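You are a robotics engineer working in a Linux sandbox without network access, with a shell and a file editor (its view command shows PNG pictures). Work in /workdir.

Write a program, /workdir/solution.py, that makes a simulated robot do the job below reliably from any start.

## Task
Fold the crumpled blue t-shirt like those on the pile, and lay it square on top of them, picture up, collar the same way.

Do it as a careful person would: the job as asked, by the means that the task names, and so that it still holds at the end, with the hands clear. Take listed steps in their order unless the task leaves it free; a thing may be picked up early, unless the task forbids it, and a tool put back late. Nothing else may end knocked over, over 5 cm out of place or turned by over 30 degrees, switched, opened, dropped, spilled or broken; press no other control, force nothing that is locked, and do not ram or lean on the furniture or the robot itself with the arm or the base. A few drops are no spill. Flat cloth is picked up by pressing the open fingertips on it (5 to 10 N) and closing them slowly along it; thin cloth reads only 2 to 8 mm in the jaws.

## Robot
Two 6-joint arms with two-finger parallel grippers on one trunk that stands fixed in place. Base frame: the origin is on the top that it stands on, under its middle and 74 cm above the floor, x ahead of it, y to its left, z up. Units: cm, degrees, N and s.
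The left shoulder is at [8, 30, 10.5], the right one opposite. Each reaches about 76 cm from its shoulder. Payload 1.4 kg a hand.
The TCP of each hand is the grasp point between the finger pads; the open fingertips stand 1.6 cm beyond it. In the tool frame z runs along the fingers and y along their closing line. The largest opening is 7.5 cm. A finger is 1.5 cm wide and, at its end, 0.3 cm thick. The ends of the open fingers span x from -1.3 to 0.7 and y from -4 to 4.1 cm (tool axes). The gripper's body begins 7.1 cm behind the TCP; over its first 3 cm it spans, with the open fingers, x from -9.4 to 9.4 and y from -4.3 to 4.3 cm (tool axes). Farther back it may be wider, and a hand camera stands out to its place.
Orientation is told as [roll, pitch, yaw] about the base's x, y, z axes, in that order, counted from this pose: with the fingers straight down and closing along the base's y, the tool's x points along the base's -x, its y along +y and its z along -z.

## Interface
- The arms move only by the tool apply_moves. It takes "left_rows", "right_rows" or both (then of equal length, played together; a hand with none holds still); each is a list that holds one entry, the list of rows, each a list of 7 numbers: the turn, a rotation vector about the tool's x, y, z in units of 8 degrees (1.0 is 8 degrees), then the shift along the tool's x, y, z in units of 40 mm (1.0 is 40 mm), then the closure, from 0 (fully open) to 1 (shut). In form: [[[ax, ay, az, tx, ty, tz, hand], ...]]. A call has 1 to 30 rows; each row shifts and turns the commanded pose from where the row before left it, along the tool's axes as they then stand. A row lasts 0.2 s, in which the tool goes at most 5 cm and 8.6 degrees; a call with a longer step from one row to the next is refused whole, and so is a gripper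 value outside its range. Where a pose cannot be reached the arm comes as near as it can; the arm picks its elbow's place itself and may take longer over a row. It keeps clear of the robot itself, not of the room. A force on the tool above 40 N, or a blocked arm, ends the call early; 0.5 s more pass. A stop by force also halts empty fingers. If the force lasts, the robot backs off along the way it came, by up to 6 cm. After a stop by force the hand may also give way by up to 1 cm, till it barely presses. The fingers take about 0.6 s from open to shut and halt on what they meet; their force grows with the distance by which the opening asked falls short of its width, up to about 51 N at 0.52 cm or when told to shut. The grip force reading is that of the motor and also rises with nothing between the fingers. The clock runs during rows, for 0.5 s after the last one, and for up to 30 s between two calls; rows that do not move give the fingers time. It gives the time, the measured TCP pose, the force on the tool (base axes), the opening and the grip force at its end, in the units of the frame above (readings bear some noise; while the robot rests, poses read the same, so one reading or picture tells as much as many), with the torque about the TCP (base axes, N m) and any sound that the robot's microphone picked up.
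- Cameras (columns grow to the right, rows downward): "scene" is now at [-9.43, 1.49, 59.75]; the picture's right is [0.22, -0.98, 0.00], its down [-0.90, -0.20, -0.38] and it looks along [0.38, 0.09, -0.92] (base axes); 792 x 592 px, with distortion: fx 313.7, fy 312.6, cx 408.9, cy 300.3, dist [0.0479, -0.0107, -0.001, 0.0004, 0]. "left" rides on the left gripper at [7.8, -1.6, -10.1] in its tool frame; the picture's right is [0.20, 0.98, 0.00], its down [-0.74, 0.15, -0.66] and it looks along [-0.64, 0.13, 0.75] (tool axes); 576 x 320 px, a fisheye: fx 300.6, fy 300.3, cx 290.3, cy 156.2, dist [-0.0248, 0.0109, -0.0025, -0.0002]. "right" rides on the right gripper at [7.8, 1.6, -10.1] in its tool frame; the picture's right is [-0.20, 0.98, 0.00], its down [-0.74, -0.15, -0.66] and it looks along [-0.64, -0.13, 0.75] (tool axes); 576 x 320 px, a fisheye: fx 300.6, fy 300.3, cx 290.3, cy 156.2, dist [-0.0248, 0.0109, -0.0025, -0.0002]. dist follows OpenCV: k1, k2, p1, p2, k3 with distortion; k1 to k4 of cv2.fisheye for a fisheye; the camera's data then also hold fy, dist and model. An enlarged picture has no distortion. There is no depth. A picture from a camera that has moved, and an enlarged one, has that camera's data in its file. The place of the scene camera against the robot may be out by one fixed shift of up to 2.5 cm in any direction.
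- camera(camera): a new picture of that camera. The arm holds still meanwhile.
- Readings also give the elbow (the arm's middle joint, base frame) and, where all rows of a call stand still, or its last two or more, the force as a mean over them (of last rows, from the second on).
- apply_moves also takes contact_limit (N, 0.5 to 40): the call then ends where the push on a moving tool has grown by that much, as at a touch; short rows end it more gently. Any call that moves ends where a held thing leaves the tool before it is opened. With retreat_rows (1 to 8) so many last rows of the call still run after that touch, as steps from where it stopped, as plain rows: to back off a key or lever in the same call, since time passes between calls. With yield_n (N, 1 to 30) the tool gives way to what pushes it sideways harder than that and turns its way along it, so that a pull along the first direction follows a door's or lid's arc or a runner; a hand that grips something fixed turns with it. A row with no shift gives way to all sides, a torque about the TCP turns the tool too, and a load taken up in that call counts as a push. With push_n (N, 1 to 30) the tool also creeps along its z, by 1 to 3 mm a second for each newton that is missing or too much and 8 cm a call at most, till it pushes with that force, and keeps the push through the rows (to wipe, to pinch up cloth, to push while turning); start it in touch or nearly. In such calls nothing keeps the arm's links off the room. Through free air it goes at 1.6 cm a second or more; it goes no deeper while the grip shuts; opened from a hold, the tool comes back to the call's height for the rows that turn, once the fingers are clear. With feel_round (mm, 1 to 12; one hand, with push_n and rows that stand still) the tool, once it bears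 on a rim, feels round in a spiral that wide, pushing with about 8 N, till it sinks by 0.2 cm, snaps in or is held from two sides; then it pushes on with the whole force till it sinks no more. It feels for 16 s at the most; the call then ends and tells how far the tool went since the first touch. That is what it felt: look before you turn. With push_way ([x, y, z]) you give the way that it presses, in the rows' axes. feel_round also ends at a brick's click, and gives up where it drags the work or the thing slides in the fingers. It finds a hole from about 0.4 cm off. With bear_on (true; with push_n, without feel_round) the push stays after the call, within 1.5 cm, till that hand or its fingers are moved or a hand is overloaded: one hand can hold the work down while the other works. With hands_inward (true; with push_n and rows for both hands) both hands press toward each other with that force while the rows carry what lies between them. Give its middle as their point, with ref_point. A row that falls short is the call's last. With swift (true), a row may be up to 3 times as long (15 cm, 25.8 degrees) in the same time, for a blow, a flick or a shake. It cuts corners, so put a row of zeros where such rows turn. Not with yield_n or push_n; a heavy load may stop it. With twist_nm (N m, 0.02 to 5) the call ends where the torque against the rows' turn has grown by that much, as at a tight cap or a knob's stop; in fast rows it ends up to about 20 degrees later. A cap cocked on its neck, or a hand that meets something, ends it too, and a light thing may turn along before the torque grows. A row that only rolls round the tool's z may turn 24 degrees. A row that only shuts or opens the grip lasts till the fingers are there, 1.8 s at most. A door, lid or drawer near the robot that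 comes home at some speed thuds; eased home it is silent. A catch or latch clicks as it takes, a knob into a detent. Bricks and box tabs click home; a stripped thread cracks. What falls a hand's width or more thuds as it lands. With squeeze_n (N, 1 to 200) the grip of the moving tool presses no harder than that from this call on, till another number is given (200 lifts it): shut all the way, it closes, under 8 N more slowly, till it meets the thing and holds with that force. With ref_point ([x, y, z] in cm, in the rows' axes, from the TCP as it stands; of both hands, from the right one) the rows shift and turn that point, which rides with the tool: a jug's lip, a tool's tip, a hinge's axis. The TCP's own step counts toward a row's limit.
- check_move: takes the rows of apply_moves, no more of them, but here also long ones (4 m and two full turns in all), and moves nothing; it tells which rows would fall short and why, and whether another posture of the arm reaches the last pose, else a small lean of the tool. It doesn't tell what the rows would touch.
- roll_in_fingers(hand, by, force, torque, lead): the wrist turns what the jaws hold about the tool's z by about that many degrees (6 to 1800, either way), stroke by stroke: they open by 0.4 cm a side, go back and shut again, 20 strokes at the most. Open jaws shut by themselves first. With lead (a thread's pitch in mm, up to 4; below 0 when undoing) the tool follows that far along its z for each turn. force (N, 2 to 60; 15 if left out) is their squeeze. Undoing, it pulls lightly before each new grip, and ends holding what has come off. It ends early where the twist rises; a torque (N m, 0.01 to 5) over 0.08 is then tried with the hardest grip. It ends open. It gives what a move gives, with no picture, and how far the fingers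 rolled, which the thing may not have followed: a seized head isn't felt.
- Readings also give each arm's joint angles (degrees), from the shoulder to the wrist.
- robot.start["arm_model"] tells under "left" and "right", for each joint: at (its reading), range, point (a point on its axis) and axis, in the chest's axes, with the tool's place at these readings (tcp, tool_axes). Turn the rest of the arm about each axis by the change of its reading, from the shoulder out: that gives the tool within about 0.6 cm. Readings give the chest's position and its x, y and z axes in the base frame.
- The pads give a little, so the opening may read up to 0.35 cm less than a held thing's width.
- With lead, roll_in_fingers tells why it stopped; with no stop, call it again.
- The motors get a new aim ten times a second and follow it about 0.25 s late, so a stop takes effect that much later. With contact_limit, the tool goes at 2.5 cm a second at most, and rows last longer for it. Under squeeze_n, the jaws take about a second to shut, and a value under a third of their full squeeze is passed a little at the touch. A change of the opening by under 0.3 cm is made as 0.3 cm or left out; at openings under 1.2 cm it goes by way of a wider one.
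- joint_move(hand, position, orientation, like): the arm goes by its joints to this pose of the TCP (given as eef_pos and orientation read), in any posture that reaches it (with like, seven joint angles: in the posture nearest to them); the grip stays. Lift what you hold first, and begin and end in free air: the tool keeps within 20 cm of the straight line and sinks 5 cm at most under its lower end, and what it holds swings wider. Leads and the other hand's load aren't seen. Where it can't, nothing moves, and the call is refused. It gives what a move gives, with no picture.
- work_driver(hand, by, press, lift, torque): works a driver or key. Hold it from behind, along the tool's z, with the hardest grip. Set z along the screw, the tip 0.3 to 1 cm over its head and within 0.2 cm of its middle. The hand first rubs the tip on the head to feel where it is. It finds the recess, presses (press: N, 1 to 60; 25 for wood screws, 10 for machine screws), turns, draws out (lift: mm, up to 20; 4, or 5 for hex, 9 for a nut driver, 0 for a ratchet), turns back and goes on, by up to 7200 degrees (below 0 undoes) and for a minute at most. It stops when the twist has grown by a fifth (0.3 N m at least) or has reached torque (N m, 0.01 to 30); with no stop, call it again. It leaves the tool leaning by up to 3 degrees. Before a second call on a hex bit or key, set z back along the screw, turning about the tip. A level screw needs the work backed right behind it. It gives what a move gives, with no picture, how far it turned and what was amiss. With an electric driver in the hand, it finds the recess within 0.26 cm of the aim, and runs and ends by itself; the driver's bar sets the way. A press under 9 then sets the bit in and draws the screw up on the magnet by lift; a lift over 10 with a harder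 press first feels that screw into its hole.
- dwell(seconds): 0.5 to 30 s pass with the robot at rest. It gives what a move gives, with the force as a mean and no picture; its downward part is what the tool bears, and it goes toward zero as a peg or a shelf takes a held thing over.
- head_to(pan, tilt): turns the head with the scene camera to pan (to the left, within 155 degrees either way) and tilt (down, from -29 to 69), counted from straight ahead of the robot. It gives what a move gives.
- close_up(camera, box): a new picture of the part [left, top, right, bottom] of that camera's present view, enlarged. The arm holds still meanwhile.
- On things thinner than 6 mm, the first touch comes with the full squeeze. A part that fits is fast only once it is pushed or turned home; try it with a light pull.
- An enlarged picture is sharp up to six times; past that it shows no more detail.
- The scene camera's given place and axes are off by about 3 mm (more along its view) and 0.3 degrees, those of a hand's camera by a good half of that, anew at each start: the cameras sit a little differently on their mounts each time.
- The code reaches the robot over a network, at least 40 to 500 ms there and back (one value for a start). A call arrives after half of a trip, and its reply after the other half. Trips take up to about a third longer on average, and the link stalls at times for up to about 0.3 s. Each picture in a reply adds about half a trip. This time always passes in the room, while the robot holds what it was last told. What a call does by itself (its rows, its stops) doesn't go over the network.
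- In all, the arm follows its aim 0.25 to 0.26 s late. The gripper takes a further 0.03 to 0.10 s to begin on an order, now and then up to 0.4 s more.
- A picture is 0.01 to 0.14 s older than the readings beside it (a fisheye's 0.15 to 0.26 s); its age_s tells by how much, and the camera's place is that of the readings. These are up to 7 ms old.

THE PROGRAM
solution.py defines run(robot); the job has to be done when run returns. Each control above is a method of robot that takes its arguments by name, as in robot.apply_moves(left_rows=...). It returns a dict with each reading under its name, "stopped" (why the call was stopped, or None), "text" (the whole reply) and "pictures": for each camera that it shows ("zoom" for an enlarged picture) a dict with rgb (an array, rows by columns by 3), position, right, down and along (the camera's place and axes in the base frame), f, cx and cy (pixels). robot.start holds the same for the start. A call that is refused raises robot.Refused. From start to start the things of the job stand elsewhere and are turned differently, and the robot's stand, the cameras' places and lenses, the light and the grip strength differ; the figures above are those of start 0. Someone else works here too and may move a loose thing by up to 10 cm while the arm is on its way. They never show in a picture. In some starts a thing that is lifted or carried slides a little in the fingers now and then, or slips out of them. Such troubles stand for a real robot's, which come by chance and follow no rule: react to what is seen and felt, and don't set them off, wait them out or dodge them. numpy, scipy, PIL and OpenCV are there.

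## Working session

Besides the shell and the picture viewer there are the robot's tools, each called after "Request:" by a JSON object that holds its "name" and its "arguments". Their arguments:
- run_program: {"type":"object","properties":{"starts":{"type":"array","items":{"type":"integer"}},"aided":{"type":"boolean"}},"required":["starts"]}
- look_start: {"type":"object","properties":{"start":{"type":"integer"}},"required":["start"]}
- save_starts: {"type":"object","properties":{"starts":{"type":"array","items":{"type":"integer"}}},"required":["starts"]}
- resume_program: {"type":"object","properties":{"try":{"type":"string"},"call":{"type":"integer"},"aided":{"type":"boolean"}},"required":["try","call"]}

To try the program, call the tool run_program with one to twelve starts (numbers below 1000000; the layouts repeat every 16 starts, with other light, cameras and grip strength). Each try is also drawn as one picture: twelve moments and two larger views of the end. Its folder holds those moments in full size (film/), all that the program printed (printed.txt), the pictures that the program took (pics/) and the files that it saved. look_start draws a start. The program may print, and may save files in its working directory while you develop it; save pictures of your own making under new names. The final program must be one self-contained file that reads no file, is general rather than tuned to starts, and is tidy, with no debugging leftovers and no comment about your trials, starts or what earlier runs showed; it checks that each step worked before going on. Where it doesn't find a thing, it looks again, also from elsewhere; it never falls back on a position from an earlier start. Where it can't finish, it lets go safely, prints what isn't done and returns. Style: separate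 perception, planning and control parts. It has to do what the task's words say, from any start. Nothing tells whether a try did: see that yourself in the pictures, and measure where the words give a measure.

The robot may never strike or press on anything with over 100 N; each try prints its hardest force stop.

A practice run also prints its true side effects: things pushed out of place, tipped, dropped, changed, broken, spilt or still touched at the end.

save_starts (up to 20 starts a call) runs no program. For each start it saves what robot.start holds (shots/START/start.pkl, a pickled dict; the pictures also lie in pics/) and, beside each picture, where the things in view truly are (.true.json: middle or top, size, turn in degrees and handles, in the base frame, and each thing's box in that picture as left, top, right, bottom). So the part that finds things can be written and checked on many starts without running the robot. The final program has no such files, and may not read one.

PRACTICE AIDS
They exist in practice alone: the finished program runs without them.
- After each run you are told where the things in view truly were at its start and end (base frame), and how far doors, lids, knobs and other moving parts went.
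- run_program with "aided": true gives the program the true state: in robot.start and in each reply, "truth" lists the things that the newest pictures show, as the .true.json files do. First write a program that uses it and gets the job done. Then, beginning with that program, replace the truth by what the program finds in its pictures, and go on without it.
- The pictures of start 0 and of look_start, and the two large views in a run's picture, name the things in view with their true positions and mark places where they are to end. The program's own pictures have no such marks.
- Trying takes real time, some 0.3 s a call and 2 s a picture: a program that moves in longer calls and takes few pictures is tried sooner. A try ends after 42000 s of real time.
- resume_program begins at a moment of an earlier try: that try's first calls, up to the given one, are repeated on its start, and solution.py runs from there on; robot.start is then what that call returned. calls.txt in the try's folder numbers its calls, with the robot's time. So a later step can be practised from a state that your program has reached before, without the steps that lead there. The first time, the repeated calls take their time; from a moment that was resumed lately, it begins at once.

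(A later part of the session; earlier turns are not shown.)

```bash
cd /workdir && cat src/a_head.py src/b_view.py
```

```text
import itertools

import cv2
import numpy as np
from scipy import ndimage, optimize, spatial
from scipy.spatial.transform import Rotation

SIDES = ("left", "right")
OTHER = {"left": "right", "right": "left"}


def unit(degrees):
    a = np.radians(degrees)
    return np.stack([np.cos(a), np.sin(a)], -1)


def heading(v):
    return np.degrees(np.arctan2(v[..., 1], v[..., 0]))


def wrap(degrees, period=360.0):
    return (degrees + period / 2) % period - period / 2


def norm(v):
    return np.linalg.norm(v, axis=-1)


def turn2(degrees):
    c, s = unit(degrees)
    return np.array([[c, -s], [s, c]])


def segment_distance(p, a, b):
    ab = b - a
    t = np.clip(((p - a) * ab).sum(-1) / ((ab * ab).sum(-1) + 1e-9), 0, 1)
    return norm(p - a - t[..., None] * ab)


# ======================================================================
# Perception: pictures, table and pile
# ======================================================================

PRINT_SIZE = np.array([12.4, 8.3])
PRINT_HUES = ((355, 12), (47, 12), (135, 30), (322, 18), (21, 12))
FOLDED_HEIGHT = 2.1
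ROUNDED_EDGE = 1.0


def project(picture, points):
    offset = points - picture["position"]
    depth = np.maximum(offset @ picture["along"], 1e-3)
    return np.stack([picture["cx"] + picture["f"] * (offset @ picture["right"]) / depth,
                     picture["cy"] + picture["f"] * (offset @ picture["down"]) / depth], -1)


def raised(xy, z):
    return np.concatenate([xy, np.full(np.shape(xy)[:-1] + (1,), z)], -1)


def sample(image, index):
    return ndimage.map_coordinates(image, np.moveaxis(index, -1, 0), order=1, mode="nearest")


def disc(radius):
    return cv2.getStructuringElement(cv2.MORPH_ELLIPSE, (2 * max(1, round(radius)) + 1,) * 2)


def morph(mask, operation, radius):
    return cv2.morphologyEx(mask.astype(np.uint8), operation, disc(radius)) > 0


def blobs(mask, least):
    """The connected parts of a mask that have so many pixels, the largest first."""
    labels, _ = ndimage.label(mask)
    sizes = np.bincount(labels.ravel())
    return [labels == k for k in np.argsort(-sizes) if k and sizes[k] >= least]


def camera_shift(picture):
    """The error of the camera's given place, from the inner ends of the arms' foot plates."""
    grey = cv2.GaussianBlur(np.log(picture["rgb"].mean(2).astype(np.float32) + 20), (0, 0), 1.2)
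    along, across = np.linspace(20.8, 24.5, 6), np.linspace(3.5, 8.5, 12)
    edge = [(2.5, y, 0.0, -1, 0) for y in along] + [(9.5, y, 0.4, 1, 0) for y in along] + [(x, 20.0, 0.0, 0, -1) for x in across]
    edge = np.vstack([edge, np.array(edge) * [1, -1, 1, 1, -1]])
    points, normals = edge[:, :3], raised(edge[:, 3:], 0.0)

    def contrast(shift, reach):
        outer, inner = (sample(grey, project(picture, points + k * reach * normals - shift[..., None, :])[..., ::-1]) for k in (1, -1))
        return np.minimum(outer - inner, 1.0).mean(-1)

    best = np.zeros(3)
    for span, reach in ((3.6, 0.35), (0.6, 0.1)):
        steps = np.linspace(-span, span, 25)
        shifts = best + np.stack(np.meshgrid(steps, steps, steps), -1).reshape(-1, 3)
        best = shifts[contrast(shifts, reach).argmax()]
    return best if contrast(best, 0.3) > 0.4 else None


def rectify(picture, low, high, scale, z):
    """The picture as if taken from straight above the level z: the places of its pixels and their colours."""
    xy = np.asarray(low, float) + np.moveaxis(np.indices((np.subtract(high, low) * scale).astype(int)), 0, -1) / scale
    pixels = project(picture, raised(xy, z)).astype(np.float32)
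    smooth = cv2.GaussianBlur(picture["rgb"].astype(np.float32), (0, 0), 0.7)
    return xy, cv2.remap(smooth, pixels[..., 0], pixels[..., 1], cv2.INTER_LINEAR)


class Table:
    """The colour of the table's top and its free edge."""

    LOW, HIGH = np.array([15.0, -40.0]), np.array([75.0, 38.0])

    def __init__(self, picture):
        xy, rgb = rectify(picture, self.LOW, self.HIGH, 4, 0.0)
        near = norm(xy - [15, 0]) < 22
        light = rgb.sum(-1) >= 0.72 * np.percentile(rgb[near].sum(-1), 95)
        self.white = np.median(rgb[near & light], 0)
        colour = rgb / self.white
        bare = morph((colour.min(-1) > 0.8 * colour.max(-1)) & (colour.max(-1) > 0.55), cv2.MORPH_OPEN, 4)
        points = np.vstack([xy[part] for part in blobs(bare, 100) if (part & near).any()])
        hull = spatial.ConvexHull(points)
        ends = points[hull.simplices]
        border = ((ends < self.LOW + 0.5).all(1) | (ends > self.HIGH - 0.8).all(1)).any(1)
        self.edge = hull.equations[np.argmax(norm(ends[:, 0] - ends[:, 1]) / (1 + 100 * border))]

    def margin(self, xy):
        """How far inside of the free edge these places are."""
        return -(xy @ self.edge[:2] + self.edge[2])


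class TopView:
    """Colours, against the table's own, as seen from straight above. The first index runs along x, the second along y."""

    def __init__(self, picture, table, low, high, scale, z):
        self.low, self.scale, self.z, self.eye = np.array(low, float), scale, z, picture["position"]
        self.xy, rgb = rectify(picture, low, high, scale, z)
        self.colour = (rgb / table.white).astype(np.float32)
        self.hue, self.saturation, self.value = np.moveaxis(cv2.cvtColor(self.colour, cv2.COLOR_RGB2HSV), -1, 0)
        red, green, blue = np.moveaxis(cv2.GaussianBlur(self.colour, (0, 0), 0.08 * scale), -1, 0)
        self.blue = morph((blue > 1.58 * red + 0.005) & (green > 1.22 * red) & (blue > 1.12 * green), cv2.MORPH_OPEN, 0.2 * scale)
        dyed = (self.saturation > 0.3) & (self.value > 0.25) & ~self.blue & (table.margin(self.xy) > 0.5)
        self.dyed = morph(dyed & (ndimage.distance_transform_edt(~self.blue) < 6 * scale), cv2.MORPH_OPEN, 0.3 * scale)
        bar = morph(self.dyed, cv2.MORPH_DILATE, 2 * scale) & morph(self.blue | self.dyed, cv2.MORPH_CLOSE, 1.2 * scale)
        self.cloth = ndimage.binary_fill_holes(self.blue | self.dyed | bar)

    def at(self, image, xy):
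        return sample(image.astype(np.float32), (xy - self.low) * self.scale)

    def on_level(self, xy, z):
        """Where the things that show at xy stand, if they are at the height z."""
        return self.eye[:2] + (xy - self.eye[:2]) * (self.eye[2] - z) / (self.eye[2] - self.z)

    def patches(self, mask, area):
        return blobs(mask, area * self.scale ** 2)


class Print:
    """What shows of the picture on a shirt: five stripes, red at the left as the collar points up."""

    def __init__(self, view, cloth):
        stripes = [cloth & ~view.blue & (view.saturation > 0.25) & (view.value > 0.25) & (np.abs(wrap(view.hue - hue)) < reach)
                   for hue, reach in PRINT_HUES]
        stripes = [morph(stripe, cv2.MORPH_OPEN, 0.2 * view.scale) for stripe in stripes]
        self.stripes = {k: view.xy[s].mean(0) for k, s in enumerate(stripes) if s.sum() > 1.5 * view.scale ** 2}
        self.up = self.centre = None
        self.whole = False
        if len(self.stripes) < 2:
            return
        self.up = float(heading(np.polyfit(list(self.stripes), np.array(list(self.stripes.values())), 1)[0])) + 90
        patch = blobs(morph(cloth & ~view.blue, cv2.MORPH_OPEN, 0.4 * view.scale), 0)
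        if not patch:
            return
        points = view.xy[max(patch, key=lambda part: (part & np.any(stripes, 0)).sum())]
        self.centre, self.area = points.mean(0), len(points) / view.scale ** 2
        self.whole = len(self.stripes) == 5 and self.area > 0.8 * PRINT_SIZE.prod()
        if self.whole:
            self.up += min(np.arange(-10, 10, 0.25), key=lambda a: self.extent(points, self.up + a).prod())
        self.size = self.extent(points, self.up)

    @staticmethod
    def extent(points, up):
        return np.ptp(np.percentile(points @ turn2(up - 90), [2, 98], axis=0), axis=0) / 0.96


class Pile:
    """The stack of folded shirts: the middle of its top, its size and height, and the heading of its collar."""

    def __init__(self, view, cloth, picture):
        self.up, self.axes = picture.up, turn2(picture.up - 90)
        rise = view.z + (view.eye[2] - view.z) * (1 - PRINT_SIZE[0] / picture.size[0])
        self.height = FOLDED_HEIGHT * max(1, round(rise / FOLDED_HEIGHT))
        foot, top = (view.on_level(view.xy[cloth], z) @ self.axes for z in (0.5, self.height - 0.7))
        low = np.maximum(*(np.percentile(points, 0.3, axis=0) for points in (foot, top)))
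        high = np.minimum(*(np.percentile(points, 99.7, axis=0) for points in (foot, top)))
        self.print_centre = view.on_level(picture.centre, self.height)
        middle = (low + high) / 2
        middle[0] = (middle[0] + self.print_centre @ self.axes[:, 0]) / 2
        self.centre, self.size = self.axes @ middle, high - low + 2 * ROUNDED_EDGE
        self.shadow = spatial.ConvexHull(view.on_level(view.xy[cloth], 0.0)).equations

    def distance(self, xy):
        """How far outside of the pile's foot these places are."""
        beyond = np.abs((xy - self.centre) @ self.axes) - self.size / 2
        return norm(np.maximum(beyond, 0)) + np.minimum(beyond.max(-1), 0)

    def hides(self, xy, reach):
        """Whether the pile shows at these places of the table's top, or within reach of them."""
        return (xy @ self.shadow[:, :2].T + self.shadow[:, 2]).max(-1) < reach


def find_pile(view):
    """The small patch of cloth that shows its whole print."""
    for cloth in view.patches(view.cloth, 250):
        picture = Print(view, cloth)
        if picture.whole:
            pile = Pile(view, cloth, picture)
            if pile.size.max() < 27 and pile.size[0] < 0.92 * pile.size[1]:
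                return pile
    return None


class Room:
    """What the arms have to keep clear of. A wall is reckoned with behind the table."""

    TABLE_DEPTH = 75.0

    def __init__(self):
        self.table = self.pile = None

    def floor(self, xy):
        if self.pile is None:
            return np.zeros(np.shape(xy)[:-1])
        return self.pile.height * np.clip(1 - self.pile.distance(xy) / 1.5, 0, 1)

    def wall_distance(self, xy):
        return self.TABLE_DEPTH - (self.table.margin(xy) if self.table else 0 * xy[..., 0])
```

```bash
cd /workdir && cat src/c_shirt.py src/d_motion.py
```

```text
# ======================================================================
# Perception: the shirt
# ======================================================================

# The flat shirt, measured from the middle of its print: across (toward the orange stripe) and toward the collar.
HALF_WIDTH = 16.0
HEM_LEVEL = -26.0
SHOULDER_LEVEL = 14.3
NECK_LEVEL = 16.3


class Outline:
    """The closed edge of a patch of cloth, counter-clockwise in even steps, with its corners and stitched stretches."""

    STEP = 0.25

    def __init__(self, view, cloth):
        contour = max(cv2.findContours(cloth.astype(np.uint8), cv2.RETR_EXTERNAL, cv2.CHAIN_APPROX_NONE)[0], key=len)
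        raw = ndimage.gaussian_filter1d(view.low + contour[:, 0, ::-1] / view.scale, 1.5, axis=0, mode="wrap")
        if cv2.contourArea(raw.astype(np.float32), oriented=True) < 0:
            raw = raw[::-1]
        length = np.r_[0, np.cumsum(norm(np.diff(raw, axis=0)))]
        self.points = np.stack([np.interp(np.arange(0, length[-1], self.STEP), length, column) for column in raw.T], 1)
        self.inward = unit(heading(self.ahead(0.75) - self.ahead(-0.75)) + 90)
        self.stitch = self.stitching(view)

    def ahead(self, distance):
        return np.roll(self.points, -round(distance / self.STEP), 0)

    def bend(self, reach):
        """By how many degrees the edge turns at each point, between the points so far before and after it."""
        return wrap(heading(self.ahead(reach) - self.points) - heading(self.points - self.ahead(-reach)))

    def stitching(self, view):
        """How much darker a thin line is, that runs beside the edge as the seam of a hem does."""
        depths = np.arange(0.5, 2.5, 0.1)
        shade = np.log(view.at(view.colour[..., 1:].mean(-1), self.points[:, None] + depths[:, None] * self.inward[:, None]) + 0.02)
        shade = ndimage.gaussian_filter(shade, (2.0, 0.7), mode=("wrap", "nearest"))
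        line = np.minimum(shade[:, :-8], shade[:, 8:]) - shade[:, 4:-4]
        return ndimage.gaussian_filter1d(np.clip(line.max(1), 0, 0.12), 4, mode="wrap")

    def corners(self):
        bend = self.bend(2.0)
        return np.nonzero((bend > 40) & (bend == ndimage.maximum_filter1d(bend, 13, mode="wrap")))[0]


class Sight:
    """The shirt as it lies on the table."""

    def __init__(self, view, cloth, room):
        self.view, self.cloth, self.outline, self.print = view, cloth, Outline(view, cloth), Print(view, cloth)
        points = self.outline.points
        self.free = (room.table.margin(points) > 1.0) & ~room.pile.hides(points, 1.6)
        self.area, self.centre = cloth.sum() / view.scale ** 2, view.xy[cloth].mean(0)

    def inside(self, index, depth):
        """The place on the cloth that lies so deep behind this point of the outline."""
        near = self.view.xy[self.cloth & (norm(self.view.xy - self.outline.points[index]) < depth + 1.5)]
        way = near.mean(0) - self.outline.points[index]
        return self.outline.points[index] + depth * way / norm(way)

    def hem(self):
        """The two ends of a long, straight, stitched edge, counter-clockwise; None if there is none."""
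        outline, best, most = self.outline, None, 14.0
        for first, last in itertools.permutations(outline.corners(), 2):
            stretch = (first + np.arange((last - first) % len(outline.points) + 1)) % len(outline.points)
            ends = outline.points[[first, last]]
            chord = norm(ends[1] - ends[0])
            if 22 < chord < 2 * HALF_WIDTH + 2.5 and len(stretch) * outline.STEP < 1.15 * chord and self.free[stretch].all():
                stitched = chord * np.minimum(outline.stitch[stretch] / 0.035, 1).mean()
                if stitched > most:
                    best, most = ends, stitched
        return best

    def edge(self, facing, across, along):
        """The free points of the outline in a window of the print's frame that face this way (0: to the orange side)."""
        points = (self.outline.points - self.print.centre) @ turn2(self.print.up - 90)
        outward = heading(-self.outline.inward) - self.print.up + 90
        inside = ((points > [across[0], along[0]]) & (points < [across[1], along[1]])).all(1)
        return points[inside & self.free & (np.abs(wrap(outward - facing)) < 50)]

    def place(self, across, along):
        return self.print.centre + turn2(self.print.up - 90) @ [across, along]

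    def fold_line(self, half):
        """Two places near the hem and the shoulder of a flat, face-up shirt, so far to the red side of its middle."""
        if not self.print.whole:
            return None
        side = self.edge(180, (-HALF_WIDTH - 4, -HALF_WIDTH + 3.5), (HEM_LEVEL + 2, HEM_LEVEL + 14))
        hem = self.edge(-90, (-half - 3, -half + 3), (HEM_LEVEL - 3, HEM_LEVEL + 3))
        shoulder = self.edge(110, (-half - 1, -half + 1), (SHOULDER_LEVEL - 2.5, SHOULDER_LEVEL + 2.5))
        if len(side) < 20 or len(hem) < 10 or len(shoulder) < 4:
            return None
        across = np.percentile(side[:, 0], 20) + HALF_WIDTH - half
        return self.place((across - half) / 2, np.median(hem[:, 1]) + 2.0), self.place(-half, np.median(shoulder[:, 1]) - 1.6)

    def strip(self, width):
        """The middle, heading, width and length of a face-up shirt whose sides are folded under; else None."""
        if not self.print.whole:
            return None
        sides = [self.edge(facing, across, (HEM_LEVEL + 2, 10)) for facing, across in ((180, (-13, -6)), (0, (6, 13)))]
        if min(len(side) for side in sides) < 80:
            return None
        slope, middle = np.mean([np.polyfit(side[:, 1], side[:, 0], 1) for side in sides], 0)
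        up = self.print.up - np.degrees(np.arctan(slope))
        points = (self.outline.points - self.place(middle, 0)) @ turn2(up - 90)
        body = points[(points[:, 1] > HEM_LEVEL + 3) & (points[:, 1] < 9)]
        edges = np.array([np.median(body[body[:, 0] * sign > 0, 0]) for sign in (-1, 1)])
        hem = np.median(points[(points[:, 1] < -15) & (np.abs(points[:, 0]) < 6), 1])
        neck = points[:, 1].max()
        sticking_out = max(points[:, 0].max() - edges[1], edges[0] - points[:, 0].min(), hem - points[:, 1].min())
        log("   strip", edges, middle, hem, neck, sticking_out)  # DEV
        if abs(np.ptp(edges) - width) > 2.5 or abs(middle) > 2 or sticking_out > 2 or abs(neck - hem - NECK_LEVEL + HEM_LEVEL) > 3:
            return None
        return self.place(middle, 0) + turn2(up - 90) @ [edges.mean(), (hem + neck) / 2], up, np.ptp(edges), neck - hem
# ======================================================================
# Planning: arm motion
# ======================================================================

CLEARANCE = 1.4


def tool_axes(attitude):
    """Tool axes for (yaw, lean, tilt): the fingers lean toward the heading yaw, and tilt to its left."""
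    (c, cl, ct), (s, sl, st) = (f(np.radians(np.moveaxis(attitude, -1, 0))) for f in (np.cos, np.sin))
    ahead, y, up = np.stack([c, s, 0 * c], -1), np.stack([-s * ct, c * ct, st], -1), np.stack([s * st, -c * st, ct], -1)
    cl, sl = cl[..., None], sl[..., None]
    return np.stack([-ahead * cl - up * sl, y, ahead * sl - up * cl], -1)


def shortfall(values, least):
    return np.maximum(0, least - values) ** 2


class ArmModel:
    """Closed-form kinematics of one arm, and balls that cover its links."""

    HAND = np.array([[0.3, 4.3, 1.6, 0.6], [0.3, -4.3, 1.6, 0.6], [-0.6, 6.5, -6.5, 1.1], [-0.6, -6.5, -6.5, 1.1],
                     [-8.7, 5.2, -6.2, 1.4], [-8.7, -5.2, -6.2, 1.4], [-4.2, 7.8, -11.7, 1.0], [-4.2, -7.8, -11.7, 1.0],
                     [-4.4, 0.0, -9.0, 3.8], [-5.0, 0.0, -18.5, 5.6], [8.5, 2.2, -11.5, 1.7], [3.8, 0.7, -13.0, 1.2]])
    RADII = np.r_[HAND[:, 3], 4.3, 3.5, 4.0, 5.0, 6.0]
    ELBOW = 15
    MAST = (([-0.4, 0.0, 0.0], [-1.6, 0.0, 3.2], 6.0), ([1.6, 0.0, 7.0], [-19.0, 0.0, 56.5], 1.8))

    def __init__(self, start, side):
        model = start["arm_model"][side]
        chest = np.array(start["chest position"])
        point = np.array(model["point"]) + chest
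        tcp, axes = np.array(model["tcp"]) + chest, np.array(model["tool_axes"]).T
        self.base = point[0, :2]
        self.shoulder = np.array([norm(point[1, :2] - self.base), point[1, 2]])
        self.upper, self.fore = norm(point[3] - point[1]), norm(point[4] - point[3])
        wrist = point[6] + axes[:, 2] * ((point[5] - point[6]) @ axes[:, 2])
        self.wrist, self.neck = axes.T @ (wrist - tcp), norm(wrist - point[4])
        fore = point[4] - point[3]
        at = model["at"]
        self.crank = np.degrees(np.arctan2(fore[2], norm(fore[:2]))) + at[1] + at[3]
        self.limits = np.array(model["range"])[[1, 3, 4, 5, 6]]
        self.hand = np.vstack([self.HAND[:, :3] * [1, -np.sign(self.base[1]), 1], self.wrist])

    def solve(self, pose):
        """Returns the margins to the joints' limits (degrees) and the balls' centres."""
        p, axes = pose[..., :3], tool_axes(pose[..., 3:6])
        hand = p[..., None, :] + np.einsum("...ij,kj->...ki", axes, self.hand)
        flat = hand[..., -1, :2] - self.base
        r = norm(flat) + 1e-9
        out = np.concatenate([flat / r[..., None], 0 * r[..., None]], -1)
        up = np.array([0.0, 0.0, 1.0])
        across = np.cross(up, out)
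        z = axes[..., 2]
        pitch = np.arctan2((z * out).sum(-1), -z[..., 2])
        sway = np.degrees(np.arcsin(np.clip((z * across).sum(-1), -1, 1)))
        axis5 = out * np.cos(pitch)[..., None] + up * np.sin(pitch)[..., None]
        roll = np.degrees(np.arctan2((axes[..., 1] * axis5).sum(-1), -(axes[..., 0] * axis5).sum(-1)))
        dr = r - self.neck * np.sin(pitch) - self.shoulder[0]
        dz = hand[..., -1, 2] + self.neck * np.cos(pitch) - self.shoulder[1]
        d = np.hypot(dr, dz)
        rise = np.arctan2(dz, dr) + np.arccos(
            np.clip((d * d + self.upper ** 2 - self.fore ** 2) / (2 * d * self.upper), -1, 1))
        er, ez = self.upper * np.cos(rise), self.upper * np.sin(rise)
        q2 = 90 - np.degrees(rise)
        q3 = self.crank - q2 - np.degrees(np.arctan2(dz - ez, dr - er))
        q = np.stack([q2, q3, 180 - np.degrees(pitch) - q2 - q3, 90 + sway, roll], -1)
        reach = np.stack([8 * (self.upper + self.fore - d), 2 * (r - 4), 62 - np.abs(sway)], -1)
        margins = np.concatenate([q - self.limits[:, 0], self.limits[:, 1] - q, reach], -1)

        def place(a, b):
            return np.r_[self.base, 0] + out * (a + self.shoulder[0])[..., None] + up * (b + self.shoulder[1])[..., None]

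        joint4, elbow = place(dr, dz), place(er, ez)
        links = [joint4, (2 * joint4 + elbow) / 3, (joint4 + 2 * elbow) / 3, elbow, place(er / 2, ez / 2)]
        return margins, np.concatenate([hand[..., :-1, :], np.stack(links, -2)], -2)

    def trouble(self, margins, balls, room, clearance):
        """Zero for a pose that is well within reach and clear of the mast, the room and the arm itself."""
        hand, radii = balls[..., :len(self.HAND), :], self.HAND[:, 3]
        foot, up = np.r_[self.base, 0.0], np.array([0.0, 0.0, 1.0])
        gaps = [segment_distance(balls, np.array(a), np.array(b)) - r - self.RADII for a, b, r in self.MAST]
        gaps += [segment_distance(hand, f, f + 8 * up) - 4.2 - radii for f in (foot, foot * [1, -1, 1])]
        gaps += [segment_distance(hand, foot + self.shoulder[1] * up, balls[..., self.ELBOW, None, :]) - 6.0 - radii,
                 hand[..., 2:, 2] - room.floor(hand[..., 2:, :2]) - radii[2:] + 0.7,
                 room.wall_distance(balls[..., :2]) - self.RADII]
        return shortfall(margins / 3, 1.5).sum(-1) + shortfall(np.concatenate(gaps, -1), clearance).sum(-1)


class MotionPlanner:
    """Turns way points into rows. A pose is x, y, z, yaw, lean, tilt and grip; the attitude gives way to trouble."""

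    SPACING = np.array([3.0, 3.0, 3.0, 12.0, 12.0, 12.0, 1.0])
    SLACK = np.array([14.0, 20.0, 20.0])

    def __init__(self, start, room):
        self.models, self.room = {side: ArmModel(start, side) for side in SIDES}, room

    def azimuth(self, side, xy):
        return float(heading(np.asarray(xy[:2]) - self.models[side].base))

    def trouble(self, poses, clearance=CLEARANCE):
        """The trouble of poses of one hand or of both, given by side."""
        solved = {side: self.models[side].solve(pose) for side, pose in poses.items()}
        total = sum(self.models[side].trouble(*solved[side], self.room, clearance) for side in poses)
        if len(poses) == 2:
            left, right = (solved[side][1] for side in SIDES)
            square = (left ** 2).sum(-1)[..., :, None] + (right ** 2).sum(-1)[..., None, :] - 2 * left @ right.swapaxes(-1, -2)
            gaps = np.sqrt(np.maximum(square, 0)) - ArmModel.RADII[:, None] - ArmModel.RADII
            total = total + shortfall(gaps, clearance + 1.2).sum((-1, -2))
        return total

    def knots(self, poses, ways):
        """Both hands' wished poses at close steps, as an array of step, side and pose."""
        count = len(next(iter(ways.values())))
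        table = [[poses[side] for side in SIDES]]
        for k in range(count):
            table.append([[old if side not in ways or ways[side][k][i] is None else ways[side][k][i] for i, old in enumerate(pose)]
                          for side, pose in zip(SIDES, table[-1])])
        table = np.array(table, float)
        counts = np.ceil(norm(np.diff(table, axis=0) / self.SPACING).max(1) + 1e-6).astype(int)
        return np.concatenate([table[:1]] + [np.linspace(a, b, n + 1)[1:] for a, b, n in zip(table, table[1:], counts)])

    def relax(self, wished, moving, clearance):
        """Bends the attitudes of the moving hands as little as will avoid trouble. Returns the poses and their cost."""
        low = wished[1:, moving, 2] - self.room.floor(wished[1:, moving, :2]) < 4.5
        weight = np.ones(low.shape + (3,)) / self.SLACK ** 2
        weight[..., 2] *= 1 + 60 * low
        weight[-1] *= 6
        probes = np.vstack([np.zeros(3 * len(moving)), 0.05 * np.eye(3 * len(moving))]).reshape(-1, 1, len(moving), 3)

        def cost(flat):
            bend = flat.reshape(weight.shape)
            poses = np.repeat(wished[None, 1:], len(probes), 0)
            poses[:, :, moving, 3:6] += bend + probes
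            trouble = 60 * self.trouble({side: poses[:, :, k] for k, side in enumerate(SIDES)}, clearance)
            jerk = np.diff(bend, axis=0, prepend=0)
            slope = (trouble[1:] - trouble[0]).T.reshape(bend.shape) / 0.05 + 2 * weight * bend - 0.04 * np.diff(jerk, axis=0, append=0)
            return trouble[0].sum() + (weight * bend ** 2).sum() + 0.02 * (jerk ** 2).sum(), slope.ravel()

        outward = np.radians(heading(wished[1:, moving, :2] - [self.models[SIDES[k]].base for k in moving]) - wished[1:, moving, 3])
        guesses = [0 * weight, np.stack([0 * outward, 45 * np.cos(outward), 45 * np.sin(outward)], -1) - wished[1:, moving, 3:6] * [0, 1, 1]]
        best = None
        for guess in guesses:
            if best is None or best.fun > 8 * len(wished):
                result = optimize.minimize(cost, guess.ravel(), jac=True, method="L-BFGS-B", options={"maxiter": 120, "ftol": 1e-5})
                best = result if best is None or result.fun < best.fun else best
        poses = wished.copy()
        poses[1:, moving, 3:6] += best.x.reshape(weight.shape)
        return poses, best.fun

    def plan(self, poses, ways, speed, clearance=CLEARANCE):
        """One pose per row for each hand that has way points (in which None keeps a value)."""
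        moving = [k for k, side in enumerate(SIDES) if side in ways]
        path, _ = self.relax(self.knots(poses, ways), moving, clearance)
        axes = tool_axes(path[..., 3:6])
        turns = np.degrees(np.arccos(np.clip(((axes[1:] * axes[:-1]).sum((-1, -2)) - 1) / 2, -1, 1)))
        steps = np.abs(np.diff(path, axis=0))
        clock = np.r_[0, np.cumsum(np.max([norm(steps[..., :3]) / (0.2 * speed), turns / 7.8, steps[..., 6] / 0.3], (0, 2)) + 1e-6)]
        count = int(np.ceil(clock[-1]))
        pace = np.r_[0.3, 0.7, np.ones(count - 2), 0.7, 0.3] if count > 2 else np.ones(count)
        times = np.cumsum(pace) / pace.sum() * clock[-1]
        return {SIDES[k]: np.stack([np.interp(times, clock, column) for column in path[:, k].T], 1) for k in moving}
```

```bash
cd /workdir && cat src/d_steps.py src/e_control.py src/g_job.py
```

```text
# ======================================================================
# Planning: where to take the cloth and how to lay it
# ======================================================================

class CreasePlanner:
    """Chooses grasps and the way points of each laying. It moves nothing."""

    def __init__(self, motion):
        self.motion, self.room = motion, motion.room

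    def crowding(self, points, margin, gap):
        """How badly cloth at these places would hang over the table's edge or lie on the pile."""
        return (shortfall(self.room.table.margin(points), margin) + shortfall(self.room.pile.distance(points), gap)).sum(-1)

    def grasp(self, side, xy, yaw, turn=180.0):
        """The cost and the grasp at xy that is easiest with this yaw, or with it turned by multiples of turn."""
        azimuth = self.motion.azimuth(side, xy)
        yaws = azimuth + wrap(yaw + turn * np.arange(round(360 / turn)) - azimuth)
        poses = np.array([[*xy, self.room.floor(xy) + TIP, a, lean, 0, 1] for a in yaws for lean in (0, -20, 20, 40)])
        costs = self.motion.trouble({side: poses}) + ((poses[:, 3] - azimuth) / 120) ** 2 + np.abs(poses[:, 4]) / 200
        return costs.min() + shortfall(self.room.table.margin(xy), 2.5), (xy, poses[costs.argmin(), 3:6])

    def best_grasp(self, side, sight, merit, depth=2.6):
        """The grasp behind the point of the outline that has the most merit and is in reach."""
        merit = np.where(sight.free, merit, -np.inf)
        for _ in range(40):
            index = merit.argmax()
            xy = sight.inside(index, depth)
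            cost, grasp = self.grasp(side, xy, heading(xy - sight.outline.points[index]))
            if cost < 1.5 and np.isfinite(merit[index]):
                return grasp
            merit[norm(sight.outline.points - sight.outline.points[index]) < 1.5] = -np.inf
        raise Setback(f"no edge of the shirt is in reach of the {side} hand")

    def loose_end(self, sight):
        """The right hand's grasp on the longest stitched edge: the end of a sleeve, or the hem."""
        return self.best_grasp("right", sight, ndimage.uniform_filter1d(np.minimum(sight.outline.stitch, 0.06), 44, mode="wrap"))

    def tail(self, side, sight, held):
        """The grasp on the end that is farthest from the held place; where the print shows, on the collar's side."""
        offsets = sight.outline.points - held
        merit = norm(offsets)
        if sight.print.up is not None:
            merit = merit + 0.6 * offsets @ unit(sight.print.up) * (merit > merit.max() - 8)
        return self.best_grasp(side, sight, merit)

    def apex(self, sight, ends):
        """After a laying by two ends: the farthest tip of the cloth, and the end that is farther from it."""
        line = ends["left"] - ends["right"]
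        merit = (sight.outline.points - ends["right"]) @ unit(heading(line) - 90) + sight.outline.bend(2.0) / 30
        tip = sight.outline.points[np.where(sight.free, merit, -np.inf).argmax()]
        keeper = max(SIDES, key=lambda side: norm(ends[side] - tip))
        offsets = sight.outline.points - ends[keeper]
        outward = (ends[keeper] - ends[OTHER[keeper]]) / norm(line)
        return {keeper: self.best_grasp(keeper, sight, offsets @ outward - 0.5 * norm(offsets)),
                OTHER[keeper]: self.best_grasp(OTHER[keeper], sight, merit)}

    def hem_grasps(self, hem):
        """Both hands' grasps on the hem's corners; None where they are out of reach."""
        along = (hem[1] - hem[0]) / norm(hem[1] - hem[0])
        inward = turn2(90) @ along
        right, left = sorted([hem[0] + 2.5 * along + 2.3 * inward, hem[1] - 2.5 * along + 2.3 * inward], key=lambda xy: xy[1])
        normal = heading(left - right) - 90
        options = {"right": self.grasp("right", right, normal + 25, 360), "left": self.grasp("left", left, normal - 25, 360)}
        return None if max(cost for cost, _ in options.values()) > 1.5 else {side: option[1] for side, option in options.items()}

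    @staticmethod
    def pair(stations, span, attitudes):
        """Way points for two hands so far apart, from stations (middle, z, heading from the right hand to the left)."""
        return {side: [goal(middle + sign * span / 2 * unit(line), z, np.add(attitudes[side], [line, 0, 0])) for middle, z, line in stations]
                for side, sign in (("left", 1), ("right", -1))}

    def trail(self, xy):
        """One hand lets the shirt hang, and then draws it out across the table."""
        lane = min(np.arange(19.0, 26.0), key=lambda x: self.crowding(np.array([[x + 9, 19], [x, -21]]), 4, 1) + (x - 24) ** 2 / 20)
        attitude = (60, 30, 0)
        hang = [goal(xy, 15), goal((lane, 8), 40, attitude), goal((lane, 18), 53, attitude)]
        lay = [goal((lane, 18), 45, attitude), goal((lane - 1, -16), 8, attitude), goal((lane - 1, -20), 3.5, attitude)]
        return {"right": hang}, {"right": lay}

    def lane(self):
        """Where along y the hem of a hanging shirt has the most room in front of the robot."""
        return min(np.arange(-6.0, 8.0, 0.5), key=lambda y: self.crowding(np.array([[30.5, y - 16], [30.5, y + 16]]), 6, 4) + y * y / 20)

    def hang(self, places):
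        """Both hands lift the shirt clear of the table."""
        span, middle = norm(places["left"] - places["right"]), (places["left"] + places["right"]) / 2
        line = 90 + wrap(heading(places["left"] - places["right"]) - 90)
        return self.pair([(middle, 14, line), (np.array([36, self.lane()]), 43, 90)], span, {"left": (-115, 20, 0), "right": (-65, 20, 0)})

    def show_tail(self, span):
        """Lays the lower part of a hanging shirt flat, and gathers the rest behind it."""
        y, attitudes = self.lane(), {"left": (-115, 10, 0), "right": (-65, 10, 0)}
        return [self.pair([(np.array([x, y]), z, 90)], min(span, most), attitudes)
                for x, z, most in ((33, 40, 50), (14, 19, 38), (12.5, 10, 33), (14, 4, 31))]

    def spread(self, places):
        """Lets the shirt hang by its hem, turns it, and lays it flat with the collar to the left."""
        span, middle = norm(places["left"] - places["right"]), (places["left"] + places["right"]) / 2
        line = 90 + wrap(heading(places["left"] - places["right"]) - 90)
        marks = np.array([[6.8, 2], [6.8, 41], [16, 41]])
        corner = min((np.array(xy, float) for xy in itertools.product(range(13, 19), range(-25, -15))),
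                     key=lambda xy: self.crowding(xy + marks, 5, 1) + ((xy - [16, -19]) ** 2).sum() / 10)
        end, attitudes = corner + [HALF_WIDTH, 1.0], {"left": (-115, 0, 0), "right": (-65, 0, 0)}
        hang = self.pair([(middle, 18, line), (np.array([32, 4]), 48, 70), (end + [0, 42], 48, 0)], span, attitudes)
        lay = self.pair([(end + [0, 42], 44, 0), (end + [0, 3], 6, 0), (end, 3.2, 0)], span, attitudes)
        return hang, lay

    def fold_grasps(self, line):
        """The grasps on the two ends of a fold line: the right hand at the hem, the left one at the shoulder."""
        up = heading(line[1] - line[0])
        options = {"right": self.grasp("right", line[0], up, 360), "left": self.grasp("left", line[1], up - 180, 360)}
        return None if max(cost for cost, _ in options.values()) > 1.5 else {side: option[1] for side, option in options.items()}

    def fold_sides(self, places, width):
        """Lifts the shirt by one fold line and lays it to and fro, so that both sides end up under its middle."""
        span, middle = norm(places["left"] - places["right"]), (places["left"] + places["right"]) / 2
        line, bases = heading(places["left"] - places["right"]), np.array([model.base for model in self.motion.models.values()])

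        def cost(place):
            hem, up = np.array(place[:2]), place[2]
            marks = hem + np.array([[width, 0], [width, 40], [width - 3, 42], [0, 2], [0, 39]]) @ turn2(up - 90).T
            cramped = shortfall(norm(marks[3:, None] - bases), 14).sum() + shortfall(marks[3:, 0], 12).sum()
            return self.crowding(marks[:3], -0.3, 1) + cramped + (hem[0] - 16) ** 2 / 12 + (up - 90) ** 2 / 60

        *hem, up = min(itertools.product(np.arange(10, 20, 0.5), np.arange(-24, -10, 0.5), (84, 87, 90, 93)), key=cost)
        edge, across = hem + (2 + span / 2) * unit(up), unit(up - 90)
        attitudes = {"left": (-180, 0, 25), "right": (0, 0, -25)}
        hang = self.pair([(middle + 2 * across, 16, line), (edge + 11 * across, 36, up)], span + 0.5, attitudes)
        path = ((9, 33), (12.5, 26), (19, 19.5), (10, 10.5), (3, 4.5), (0.5, 2.6))
        return hang, self.pair([(edge + s * across, z, up) for s, z in path], span + 0.5, attitudes)
# ======================================================================
# Control: arms and camera
# ======================================================================

OPENING = 7.5
TIP = 1.6


def goal(xy=(None, None), z=None, attitude=(None, None, None), width=None):
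    return xy[0], xy[1], z, *attitude, None if width is None else 1 - width / OPENING


class Setback(Exception):
    """A step did not work as planned."""


class Hands:
    """Moves the arms along planned paths and keeps track of their commanded poses."""

    def __init__(self, robot, planner):
        self.robot, self.planner, self.reading, self.pose = robot, planner, robot.start, {}
        for side in SIDES:
            self.adopt_reading(side, 1 - self.width(side) / OPENING)

    def position(self, side):
        return np.array(self.reading[side + "_eef_pos"])

    def width(self, side):
        return self.reading[side + "_gripper_width"]

    def holds(self, side):
        return 0.08 < self.width(side) < 2.5 and self.pose[side][6] > 0.95

    def confirm(self, sides=SIDES):
        for side in sides:
            if not self.holds(side):
                raise Setback(f"the {side} hand holds nothing")

    def adopt_reading(self, side, grip):
        yaw, tilt, lean = Rotation.from_euler("xyz", self.reading[side + "_orientation"], degrees=True).as_euler("ZXY", degrees=True)
        azimuth = self.planner.azimuth(side, self.position(side))
        self.pose[side] = np.r_[self.position(side), azimuth + wrap(yaw - azimuth), -lean, tilt, np.clip(grip, 0, 1)]

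    def rows(self, side, path):
        """The rows that lead from the commanded pose through these poses."""
        poses = np.vstack([self.pose[side], path])
        axes = tool_axes(poses[:, 3:6])
        back = axes[:-1].swapaxes(1, 2)
        turns = Rotation.from_matrix(back @ axes[1:]).as_rotvec(degrees=True) / 8
        shifts = np.einsum("kij,kj->ki", back, np.diff(poses[:, :3], axis=0)) / 4
        return [np.column_stack([turns, shifts, np.clip(poses[1:, 6], 0, 1)]).tolist()]

    def play(self, paths):
        """Runs one pose per row."""
        count = len(next(iter(paths.values())))
        for first in range(0, count, 30):
            part = {side: path[first:first + 30] for side, path in paths.items()}
            self.reading = self.robot.apply_moves(**{side + "_rows": self.rows(side, path) for side, path in part.items()})
            self.pose.update({side: np.array(path[-1]) for side, path in part.items()})
            trace(self)  # DEV
            if self.reading["stopped"] or "out of reach" in self.reading["text"]:
                for side in paths:
                    self.adopt_reading(side, self.pose[side][6])
                raise Setback(self.reading["stopped"] or "a pose was out of reach")

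    def reachable(self, paths):
        count = len(next(iter(paths.values())))
        picks = np.linspace(0, count - 1, min(count, 30)).round().astype(int)
        reply = self.robot.check_move(**{side + "_rows": self.rows(side, path[picks]) for side, path in paths.items()})
        if "fall short" in reply["text"]: log("   CHECK", reply["text"])  # DEV
        return "fall short" not in reply["text"]

    def move(self, ways, speed=22.0, rest=0):
        """Plans a move through the way points, with more clearance where the robot would refuse it, and runs it."""
        for extra in (0.0, 1.0, 2.2):
            paths = self.planner.plan(self.pose, ways, speed, CLEARANCE + extra)
            audit(self, paths)  # DEV
            if self.reachable(paths):
                break
        self.play({side: np.vstack([path] + [path[-1:]] * rest) for side, path in paths.items()})

    def pinch(self, grasps, width=3.5):
        """Presses the open fingertips on the cloth at side -> (xy, attitude) and closes them along it."""
        grounds = {side: float(self.planner.room.floor(xy)) for side, (xy, _) in grasps.items()}
        self.move({side: [goal(xy, grounds[side] + 10, attitude, width), goal(z=grounds[side] + TIP + 2.2)]
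                   for side, (xy, attitude) in grasps.items()})
        paths = {}
        for side, (xy, _) in grasps.items():
            pose = self.pose[side]
            lag = np.clip(pose[:2] - self.position(side)[:2], -0.8, 0.8)
            target = np.r_[xy + 0.6 * lag, grounds[side] - 0.5 - 0.012 * norm(xy - self.planner.models[side].base)]
            target -= TIP * tool_axes(pose[3:6])[:, 2]
            grips = np.r_[[pose[6]] * 4, np.linspace(pose[6], 1, 6)[1:], 1]
            paths[side] = np.array([[*target[:2], target[2] + rise, *pose[3:6], grip]
                                    for rise, grip in zip((1.6, 0.7, 0.2, 0.1, 0, -0.1, 0, -0.1, 0, 0), grips)])
        self.play(paths)
        self.confirm(grasps)

    def stretch(self, most):
        """Moves the hands apart in steps till the cloth between them is taut, or they are so far apart."""
        while True:
            span = self.pose["left"][:3] - self.pose["right"][:3]
            step, before = min(3.0, most - norm(span)), norm(self.position("left") - self.position("right"))
            if step < 1.5:
                return
            shift = np.r_[span / norm(span) * step / 4, np.zeros(4)]
            self.play({"left": self.pose["left"] + [shift, 2 * shift], "right": self.pose["right"] - [shift, 2 * shift]})
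            after = norm(self.position("left") - self.position("right"))
            if norm(span) + step - after > 3.0 and after - before < 0.6 * step:
                self.play({"left": self.pose["left"] - [shift], "right": self.pose["right"] + [shift]})
                return

    def release(self, sides=SIDES, width=3.5):
        self.play({side: np.array([[*self.pose[side][:2], self.pose[side][2] + 0.15 * k, *self.pose[side][3:6], 1 - opening / OPENING]
                                   for k, opening in enumerate((width / 2, width, width))]) for side in sides})

    def park(self, sides=SIDES):
        """Takes the open hands up and out of the camera's view."""
        self.move({side: [goal(z=max(self.pose[side][2], self.planner.room.floor(self.pose[side][:2]) + 11), width=4.0),
                          goal(self.planner.models[side].base * [1, 0.97] + [19, 0], 22, (0, 20, 0))] for side in sides})


class Eye:
    """Takes enlarged pictures with the head's camera and corrects the camera's place."""

    def __init__(self, robot):
        self.robot, self.shift, self.wide = robot, np.zeros(3), None

    def aim(self, pan, tilt):
        self.robot.head_to(pan=pan, tilt=tilt)
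        self.wide = self.robot.camera(camera="scene")["pictures"]["scene"]

    def shoot(self, low, high):
        """A picture of the part of the table between these corners."""
        corners = raised(np.array(list(itertools.product(*zip(low, high)))), 0.0)
        pixels = project({key: np.asarray(value) for key, value in self.wide.items()}, corners - self.shift)
        limit = np.array(self.wide["rgb"].shape[1::-1]) - 1
        box = np.r_[np.clip(pixels.min(0) - 8, 0, limit - 40), np.clip(pixels.max(0) + 8, 40, limit)]
        picture = self.robot.close_up(camera="scene", box=[int(v) for v in box])["pictures"]["zoom"]
        picture = {key: np.asarray(value) for key, value in picture.items()}
        return dict(picture, position=picture["position"] + self.shift)

    def calibrate(self):
        shift = camera_shift(self.shoot((-2, -30), (14, 30)))
        if shift is not None:
            self.shift = self.shift + shift
        return shift is not None
# ======================================================================
# Control: the job
# ======================================================================

class Job:
    """Looks at the shirt, does the step that its state calls for, and looks again."""

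    AREA = (0, -42), (88, 52)
    STRIP_WIDTH = 18.4

    def __init__(self, robot):
        self.eye, self.room = Eye(robot), Room()
        motion = MotionPlanner(robot.start, self.room)
        self.hands, self.steps = Hands(robot, motion), CreasePlanner(motion)
        self.ends = None

    def survey(self):
        """Finds the camera's true place, the table and the pile."""
        self.hands.park()
        for pan, tilt in ((0, 58), (8, 64), (-8, 54)):
            self.eye.aim(pan, tilt)
            if self.eye.calibrate():
                picture = self.eye.shoot(*self.AREA)
                self.room.table = Table(picture)
                self.room.pile = find_pile(TopView(picture, self.room.table, *self.AREA, 5, 0.0))
                if self.room.pile:
                    return True
        return False

    def look(self):
        table = self.room.table
        wide = TopView(self.eye.shoot(*self.AREA), table, *self.AREA, 5, 0.0)
        self.room.pile = find_pile(wide) or self.room.pile
        patches = wide.patches(wide.cloth & ~self.room.pile.hides(wide.xy, 0.8), 60)
        if not patches:
            raise Setback("the shirt is not in view")
        low, high = wide.xy[patches[0]].min(0) - 3, wide.xy[patches[0]].max(0) + 3
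        view = TopView(self.eye.shoot(low, high), table, low, high, 10, 0.4)
        patches = view.patches(view.cloth & ~self.room.pile.hides(view.xy, 0.8), 50)
        if not patches:
            raise Setback("the shirt is not in view")
        sight = Sight(view, patches[0], self.room)
        keep(self, sight)  # DEV
        return sight

    def places(self):
        return {side: self.hands.pose[side][:2] for side in SIDES}

    def let_go(self):
        self.hands.release()
        self.hands.park()

    def draw_out(self, sight):
        """Draws the shirt out by one loose end, and takes the opposite end with the other hand."""
        grasp = self.steps.loose_end(sight)
        mark(self, "loose", {"right": grasp})  # DEV
        self.hands.pinch({"right": grasp}, 3.5)
        hang, lay = self.steps.trail(grasp[0])
        self.hands.move(hang, rest=3)
        self.hands.confirm(["right"])
        self.hands.move(lay, speed=18)
        grasp = self.steps.tail("left", self.look(), self.places()["right"])
        mark(self, "tail", {"left": grasp})  # DEV
        self.hands.pinch({"left": grasp}, 3.2)
        self.hang_out()

    def hang_out(self):
        """Lets the shirt hang between the hands and lays it so that its lower edge shows."""
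        self.hands.move(self.steps.hang(self.places()), speed=20)
        self.hands.stretch(44.0)
        self.hands.confirm()
        ways = self.steps.show_tail(norm(self.places()["left"] - self.places()["right"]))
        self.hands.move({side: [way[side][0] for way in ways] for side in SIDES}, speed=16)
        ends = self.places()
        self.let_go()
        self.ends = ends

    def spread(self, grasps):
        self.hands.pinch(grasps, 3.2)
        hang, lay = self.steps.spread({side: xy for side, (xy, _) in grasps.items()})
        self.hands.move(hang, speed=18, rest=3)
        self.hands.confirm()
        self.hands.move(lay, speed=15)
        self.let_go()

    def fold_sides(self, grasps):
        self.hands.pinch(grasps, 4.5)
        hang, lay = self.steps.fold_sides({side: xy for side, (xy, _) in grasps.items()}, self.STRIP_WIDTH)
        self.hands.move(hang, speed=16, rest=3)
        self.hands.confirm()
        self.hands.move(lay, speed=11)
        self.let_go()

    def advance(self):
        sight, ends, self.ends = self.look(), self.ends, None
        strip = sight.strip(self.STRIP_WIDTH)
        if strip:
            mark(self, "strip", {})  # DEV
            return True
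        line = sight.fold_line(self.STRIP_WIDTH / 2)
        grasps = line and self.steps.fold_grasps(line)
        if grasps:
            mark(self, "sides", grasps)  # DEV
            return self.fold_sides(grasps)
        hem = sight.hem()
        grasps = hem is not None and self.steps.hem_grasps(hem)
        if grasps:
            mark(self, "hem", grasps)  # DEV
            return self.spread(grasps)
        if ends:
            grasps = self.steps.apex(sight, ends)
            mark(self, "apex", grasps)  # DEV
            self.hands.pinch(grasps, 3.2)
            return self.hang_out()
        return self.draw_out(sight)


def run(robot):
    job = Job(robot)
    restore(job)  # DEV
    if not job.survey():
        print("Not done: the pile of folded shirts was not found.")
        return
    for _ in range(STEPS):
        try:
            if job.advance():
                return
        except Setback as setback:
            log("SETBACK", setback)  # DEV
            job.let_go()
        if enough(job): break  # DEV
    mark(job, "end", {}, job.look())  # DEV
```

```bash
cd /workdir && cat dev/per.py; ls runs | tail -20; ls runs/025_start0* ; cat dev/mont.py; cat dev/mock.py
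```

```text
import sys,glob,os,json,time,pickle,re; sys.path.insert(0,'/workdir/dev')
from geo import load
exec(''.join(open('/workdir/src/'+f).read() for f in ('a_head.py','b_view.py','c_shirt.py') if os.path.exists('/workdir/src/'+f)))
np.set_printoptions(precision=2,suppress=True,linewidth=200)
def ld(f):
    p=load(f); return {k:(np.array(v) if isinstance(v,list) else v) for k,v in p.items()}
def img(v,gain=220): return np.ascontiguousarray(np.clip(v.colour[...,::-1]*gain,0,255).astype(np.uint8))
def edge(im,m,col): im[m&~morph(m,cv2.MORPH_ERODE,1)]=col
def px(v,p): return tuple(int(round(q)) for q in ((np.asarray(p)[:2]-v.low)*v.scale)[::-1])
def sheet(ims,cols,f=1.0,names=None):
    ims=[np.ascontiguousarray(i[::-1,::-1]) for i in ims]
    if names:
        for i,n in zip(ims,names): cv2.putText(i,str(n),(3,int(14/f)),0,.45/f,(0,255,255),max(1,int(1/f+.3)))
    while len(ims)%cols: ims.append(0*ims[0])
    cv2.imwrite('/workdir/pics/t.png',cv2.resize(np.vstack([np.hstack(ims[i:i+cols]) for i in range(0,len(ims),cols)]),None,fx=f,fy=f,interpolation=cv2.INTER_AREA))
017_start8
018_start8
019_start8
020_start8
021_start8
022_start8
023_start8
024_start8
025_start0
025_start1
025_start10
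025_start12
025_start13
025_start2
025_start3
025_start4
025_start5
025_start6
025_start8
025_start9
calls.txt
film
film.png
log.txt
pics
printed.txt
solution.py
states.txt
import sys,cv2,numpy as np,glob
def mont(files,cols=3,w=520,out='/workdir/pics/t.png'):
    ims=[]
    for f in files:
        im=cv2.imread(f) if isinstance(f,str) else f
        h=int(im.shape[0]*w/im.shape[1]); im=cv2.resize(im,(w,h),interpolation=cv2.INTER_AREA)
        if isinstance(f,str): cv2.putText(im,'/'.join(f.split('/')[-3:]).replace('/pics','').replace('.png',''),(3,14),0,.45,(0,255,255),1)
        ims.append(im)
    rows=[]
    for i in range(0,len(ims),cols):
        r=ims[i:i+cols]; h=max(x.shape[0] for x in r)
        r=[cv2.copyMakeBorder(x,0,h-x.shape[0],0,0,0) for x in r]+[np.zeros((h,w,3),np.uint8)]*(cols-len(r))
        rows.append(np.hstack(r))
    cv2.imwrite(out,np.vstack(rows))
if __name__=='__main__':
    mont(sys.argv[3:],int(sys.argv[1]),int(sys.argv[2]))
import pickle,sys,os,runpy,copy,glob,json,numpy as np
sys.path.insert(0,'/workdir/dev'); from geo import load
from scipy.spatial.transform import Rotation as Rot
R0=np.diag([-1.,1,-1])
class Refused(Exception): pass
class Mock:
    Refused=Refused
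    def __init__(s,n,files):
        s.start=pickle.load(open(f'/workdir/shots/{n}/start.pkl','rb')); s.start['t']=0
        s.r=dict(s.start); s.files=files; s.k=0; s.wide=load(f'/workdir/runs/025_start{n}/pics/004_scene.png')
        s.p={k:np.array(s.r[k+'_eef_pos']) for k in('left','right')}; s.R={k:Rot.from_euler('xyz',s.r[k+'_orientation'],degrees=True).as_matrix()@R0 for k in s.p}
    def apply_moves(s,**kw):
        s.r=dict(s.r); s.r['text']=''
        for k in s.p:
            if k+'_rows' in kw:
                rows=kw[k+'_rows'][0]; assert 1<=len(rows)<=30; f=3 if kw.get('swift') else 1
                for r in rows:
                    assert np.linalg.norm(r[:3])*8<8.6*f and np.linalg.norm(r[3:6])*4<5*f and 0<=r[6]<=1,(k,r)
                    s.p[k]=s.p[k]+s.R[k]@np.array(r[3:6])*4; s.R[k]=s.R[k]@Rot.from_rotvec(np.array(r[:3])*8,degrees=True).as_matrix()
                s.r[k+'_eef_pos']=list(s.p[k]); s.r[k+'_orientation']=list(Rot.from_matrix(s.R[k]@R0).as_euler('xyz',degrees=True)); s.r[k+'_gripper_width']=round(max(.3,7.5*(1-r[6])),2)
        s.r['t']=round(s.r['t']+.2*len(rows)+.8,1); return s.r
    def head_to(s,**k): return s.r
    def check_move(s,**k): return dict(s.r,text="every row is in reach")
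    def dwell(s,**k): return s.r
    def camera(s,camera): return dict(s.r,pictures={camera:s.wide})
    def close_up(s,camera,box):
        f=s.files[min(s.k//2,len(s.files)-1)]; s.k+=1
        return dict(s.r,pictures={'zoom':load(f)})
if __name__=='__main__':
    files=[f'/workdir/runs/025_start{sys.argv[1]}/pics/005_zoom.png']+[os.path.abspath(f) for f in sys.argv[2:]]
    os.makedirs('/tmp/mock',exist_ok=True); os.chdir('/tmp/mock'); os.system('rm -f *')
    g=runpy.run_path('/workdir/solution.py')
    try: g['run'](Mock(int(sys.argv[1]),files))
    finally: os.system("grep -v '   H' log.txt | sed 's/ e\\[[^]]*\\]//g; s/ F[-0-9.]*//g' | cut -c1-170")
```

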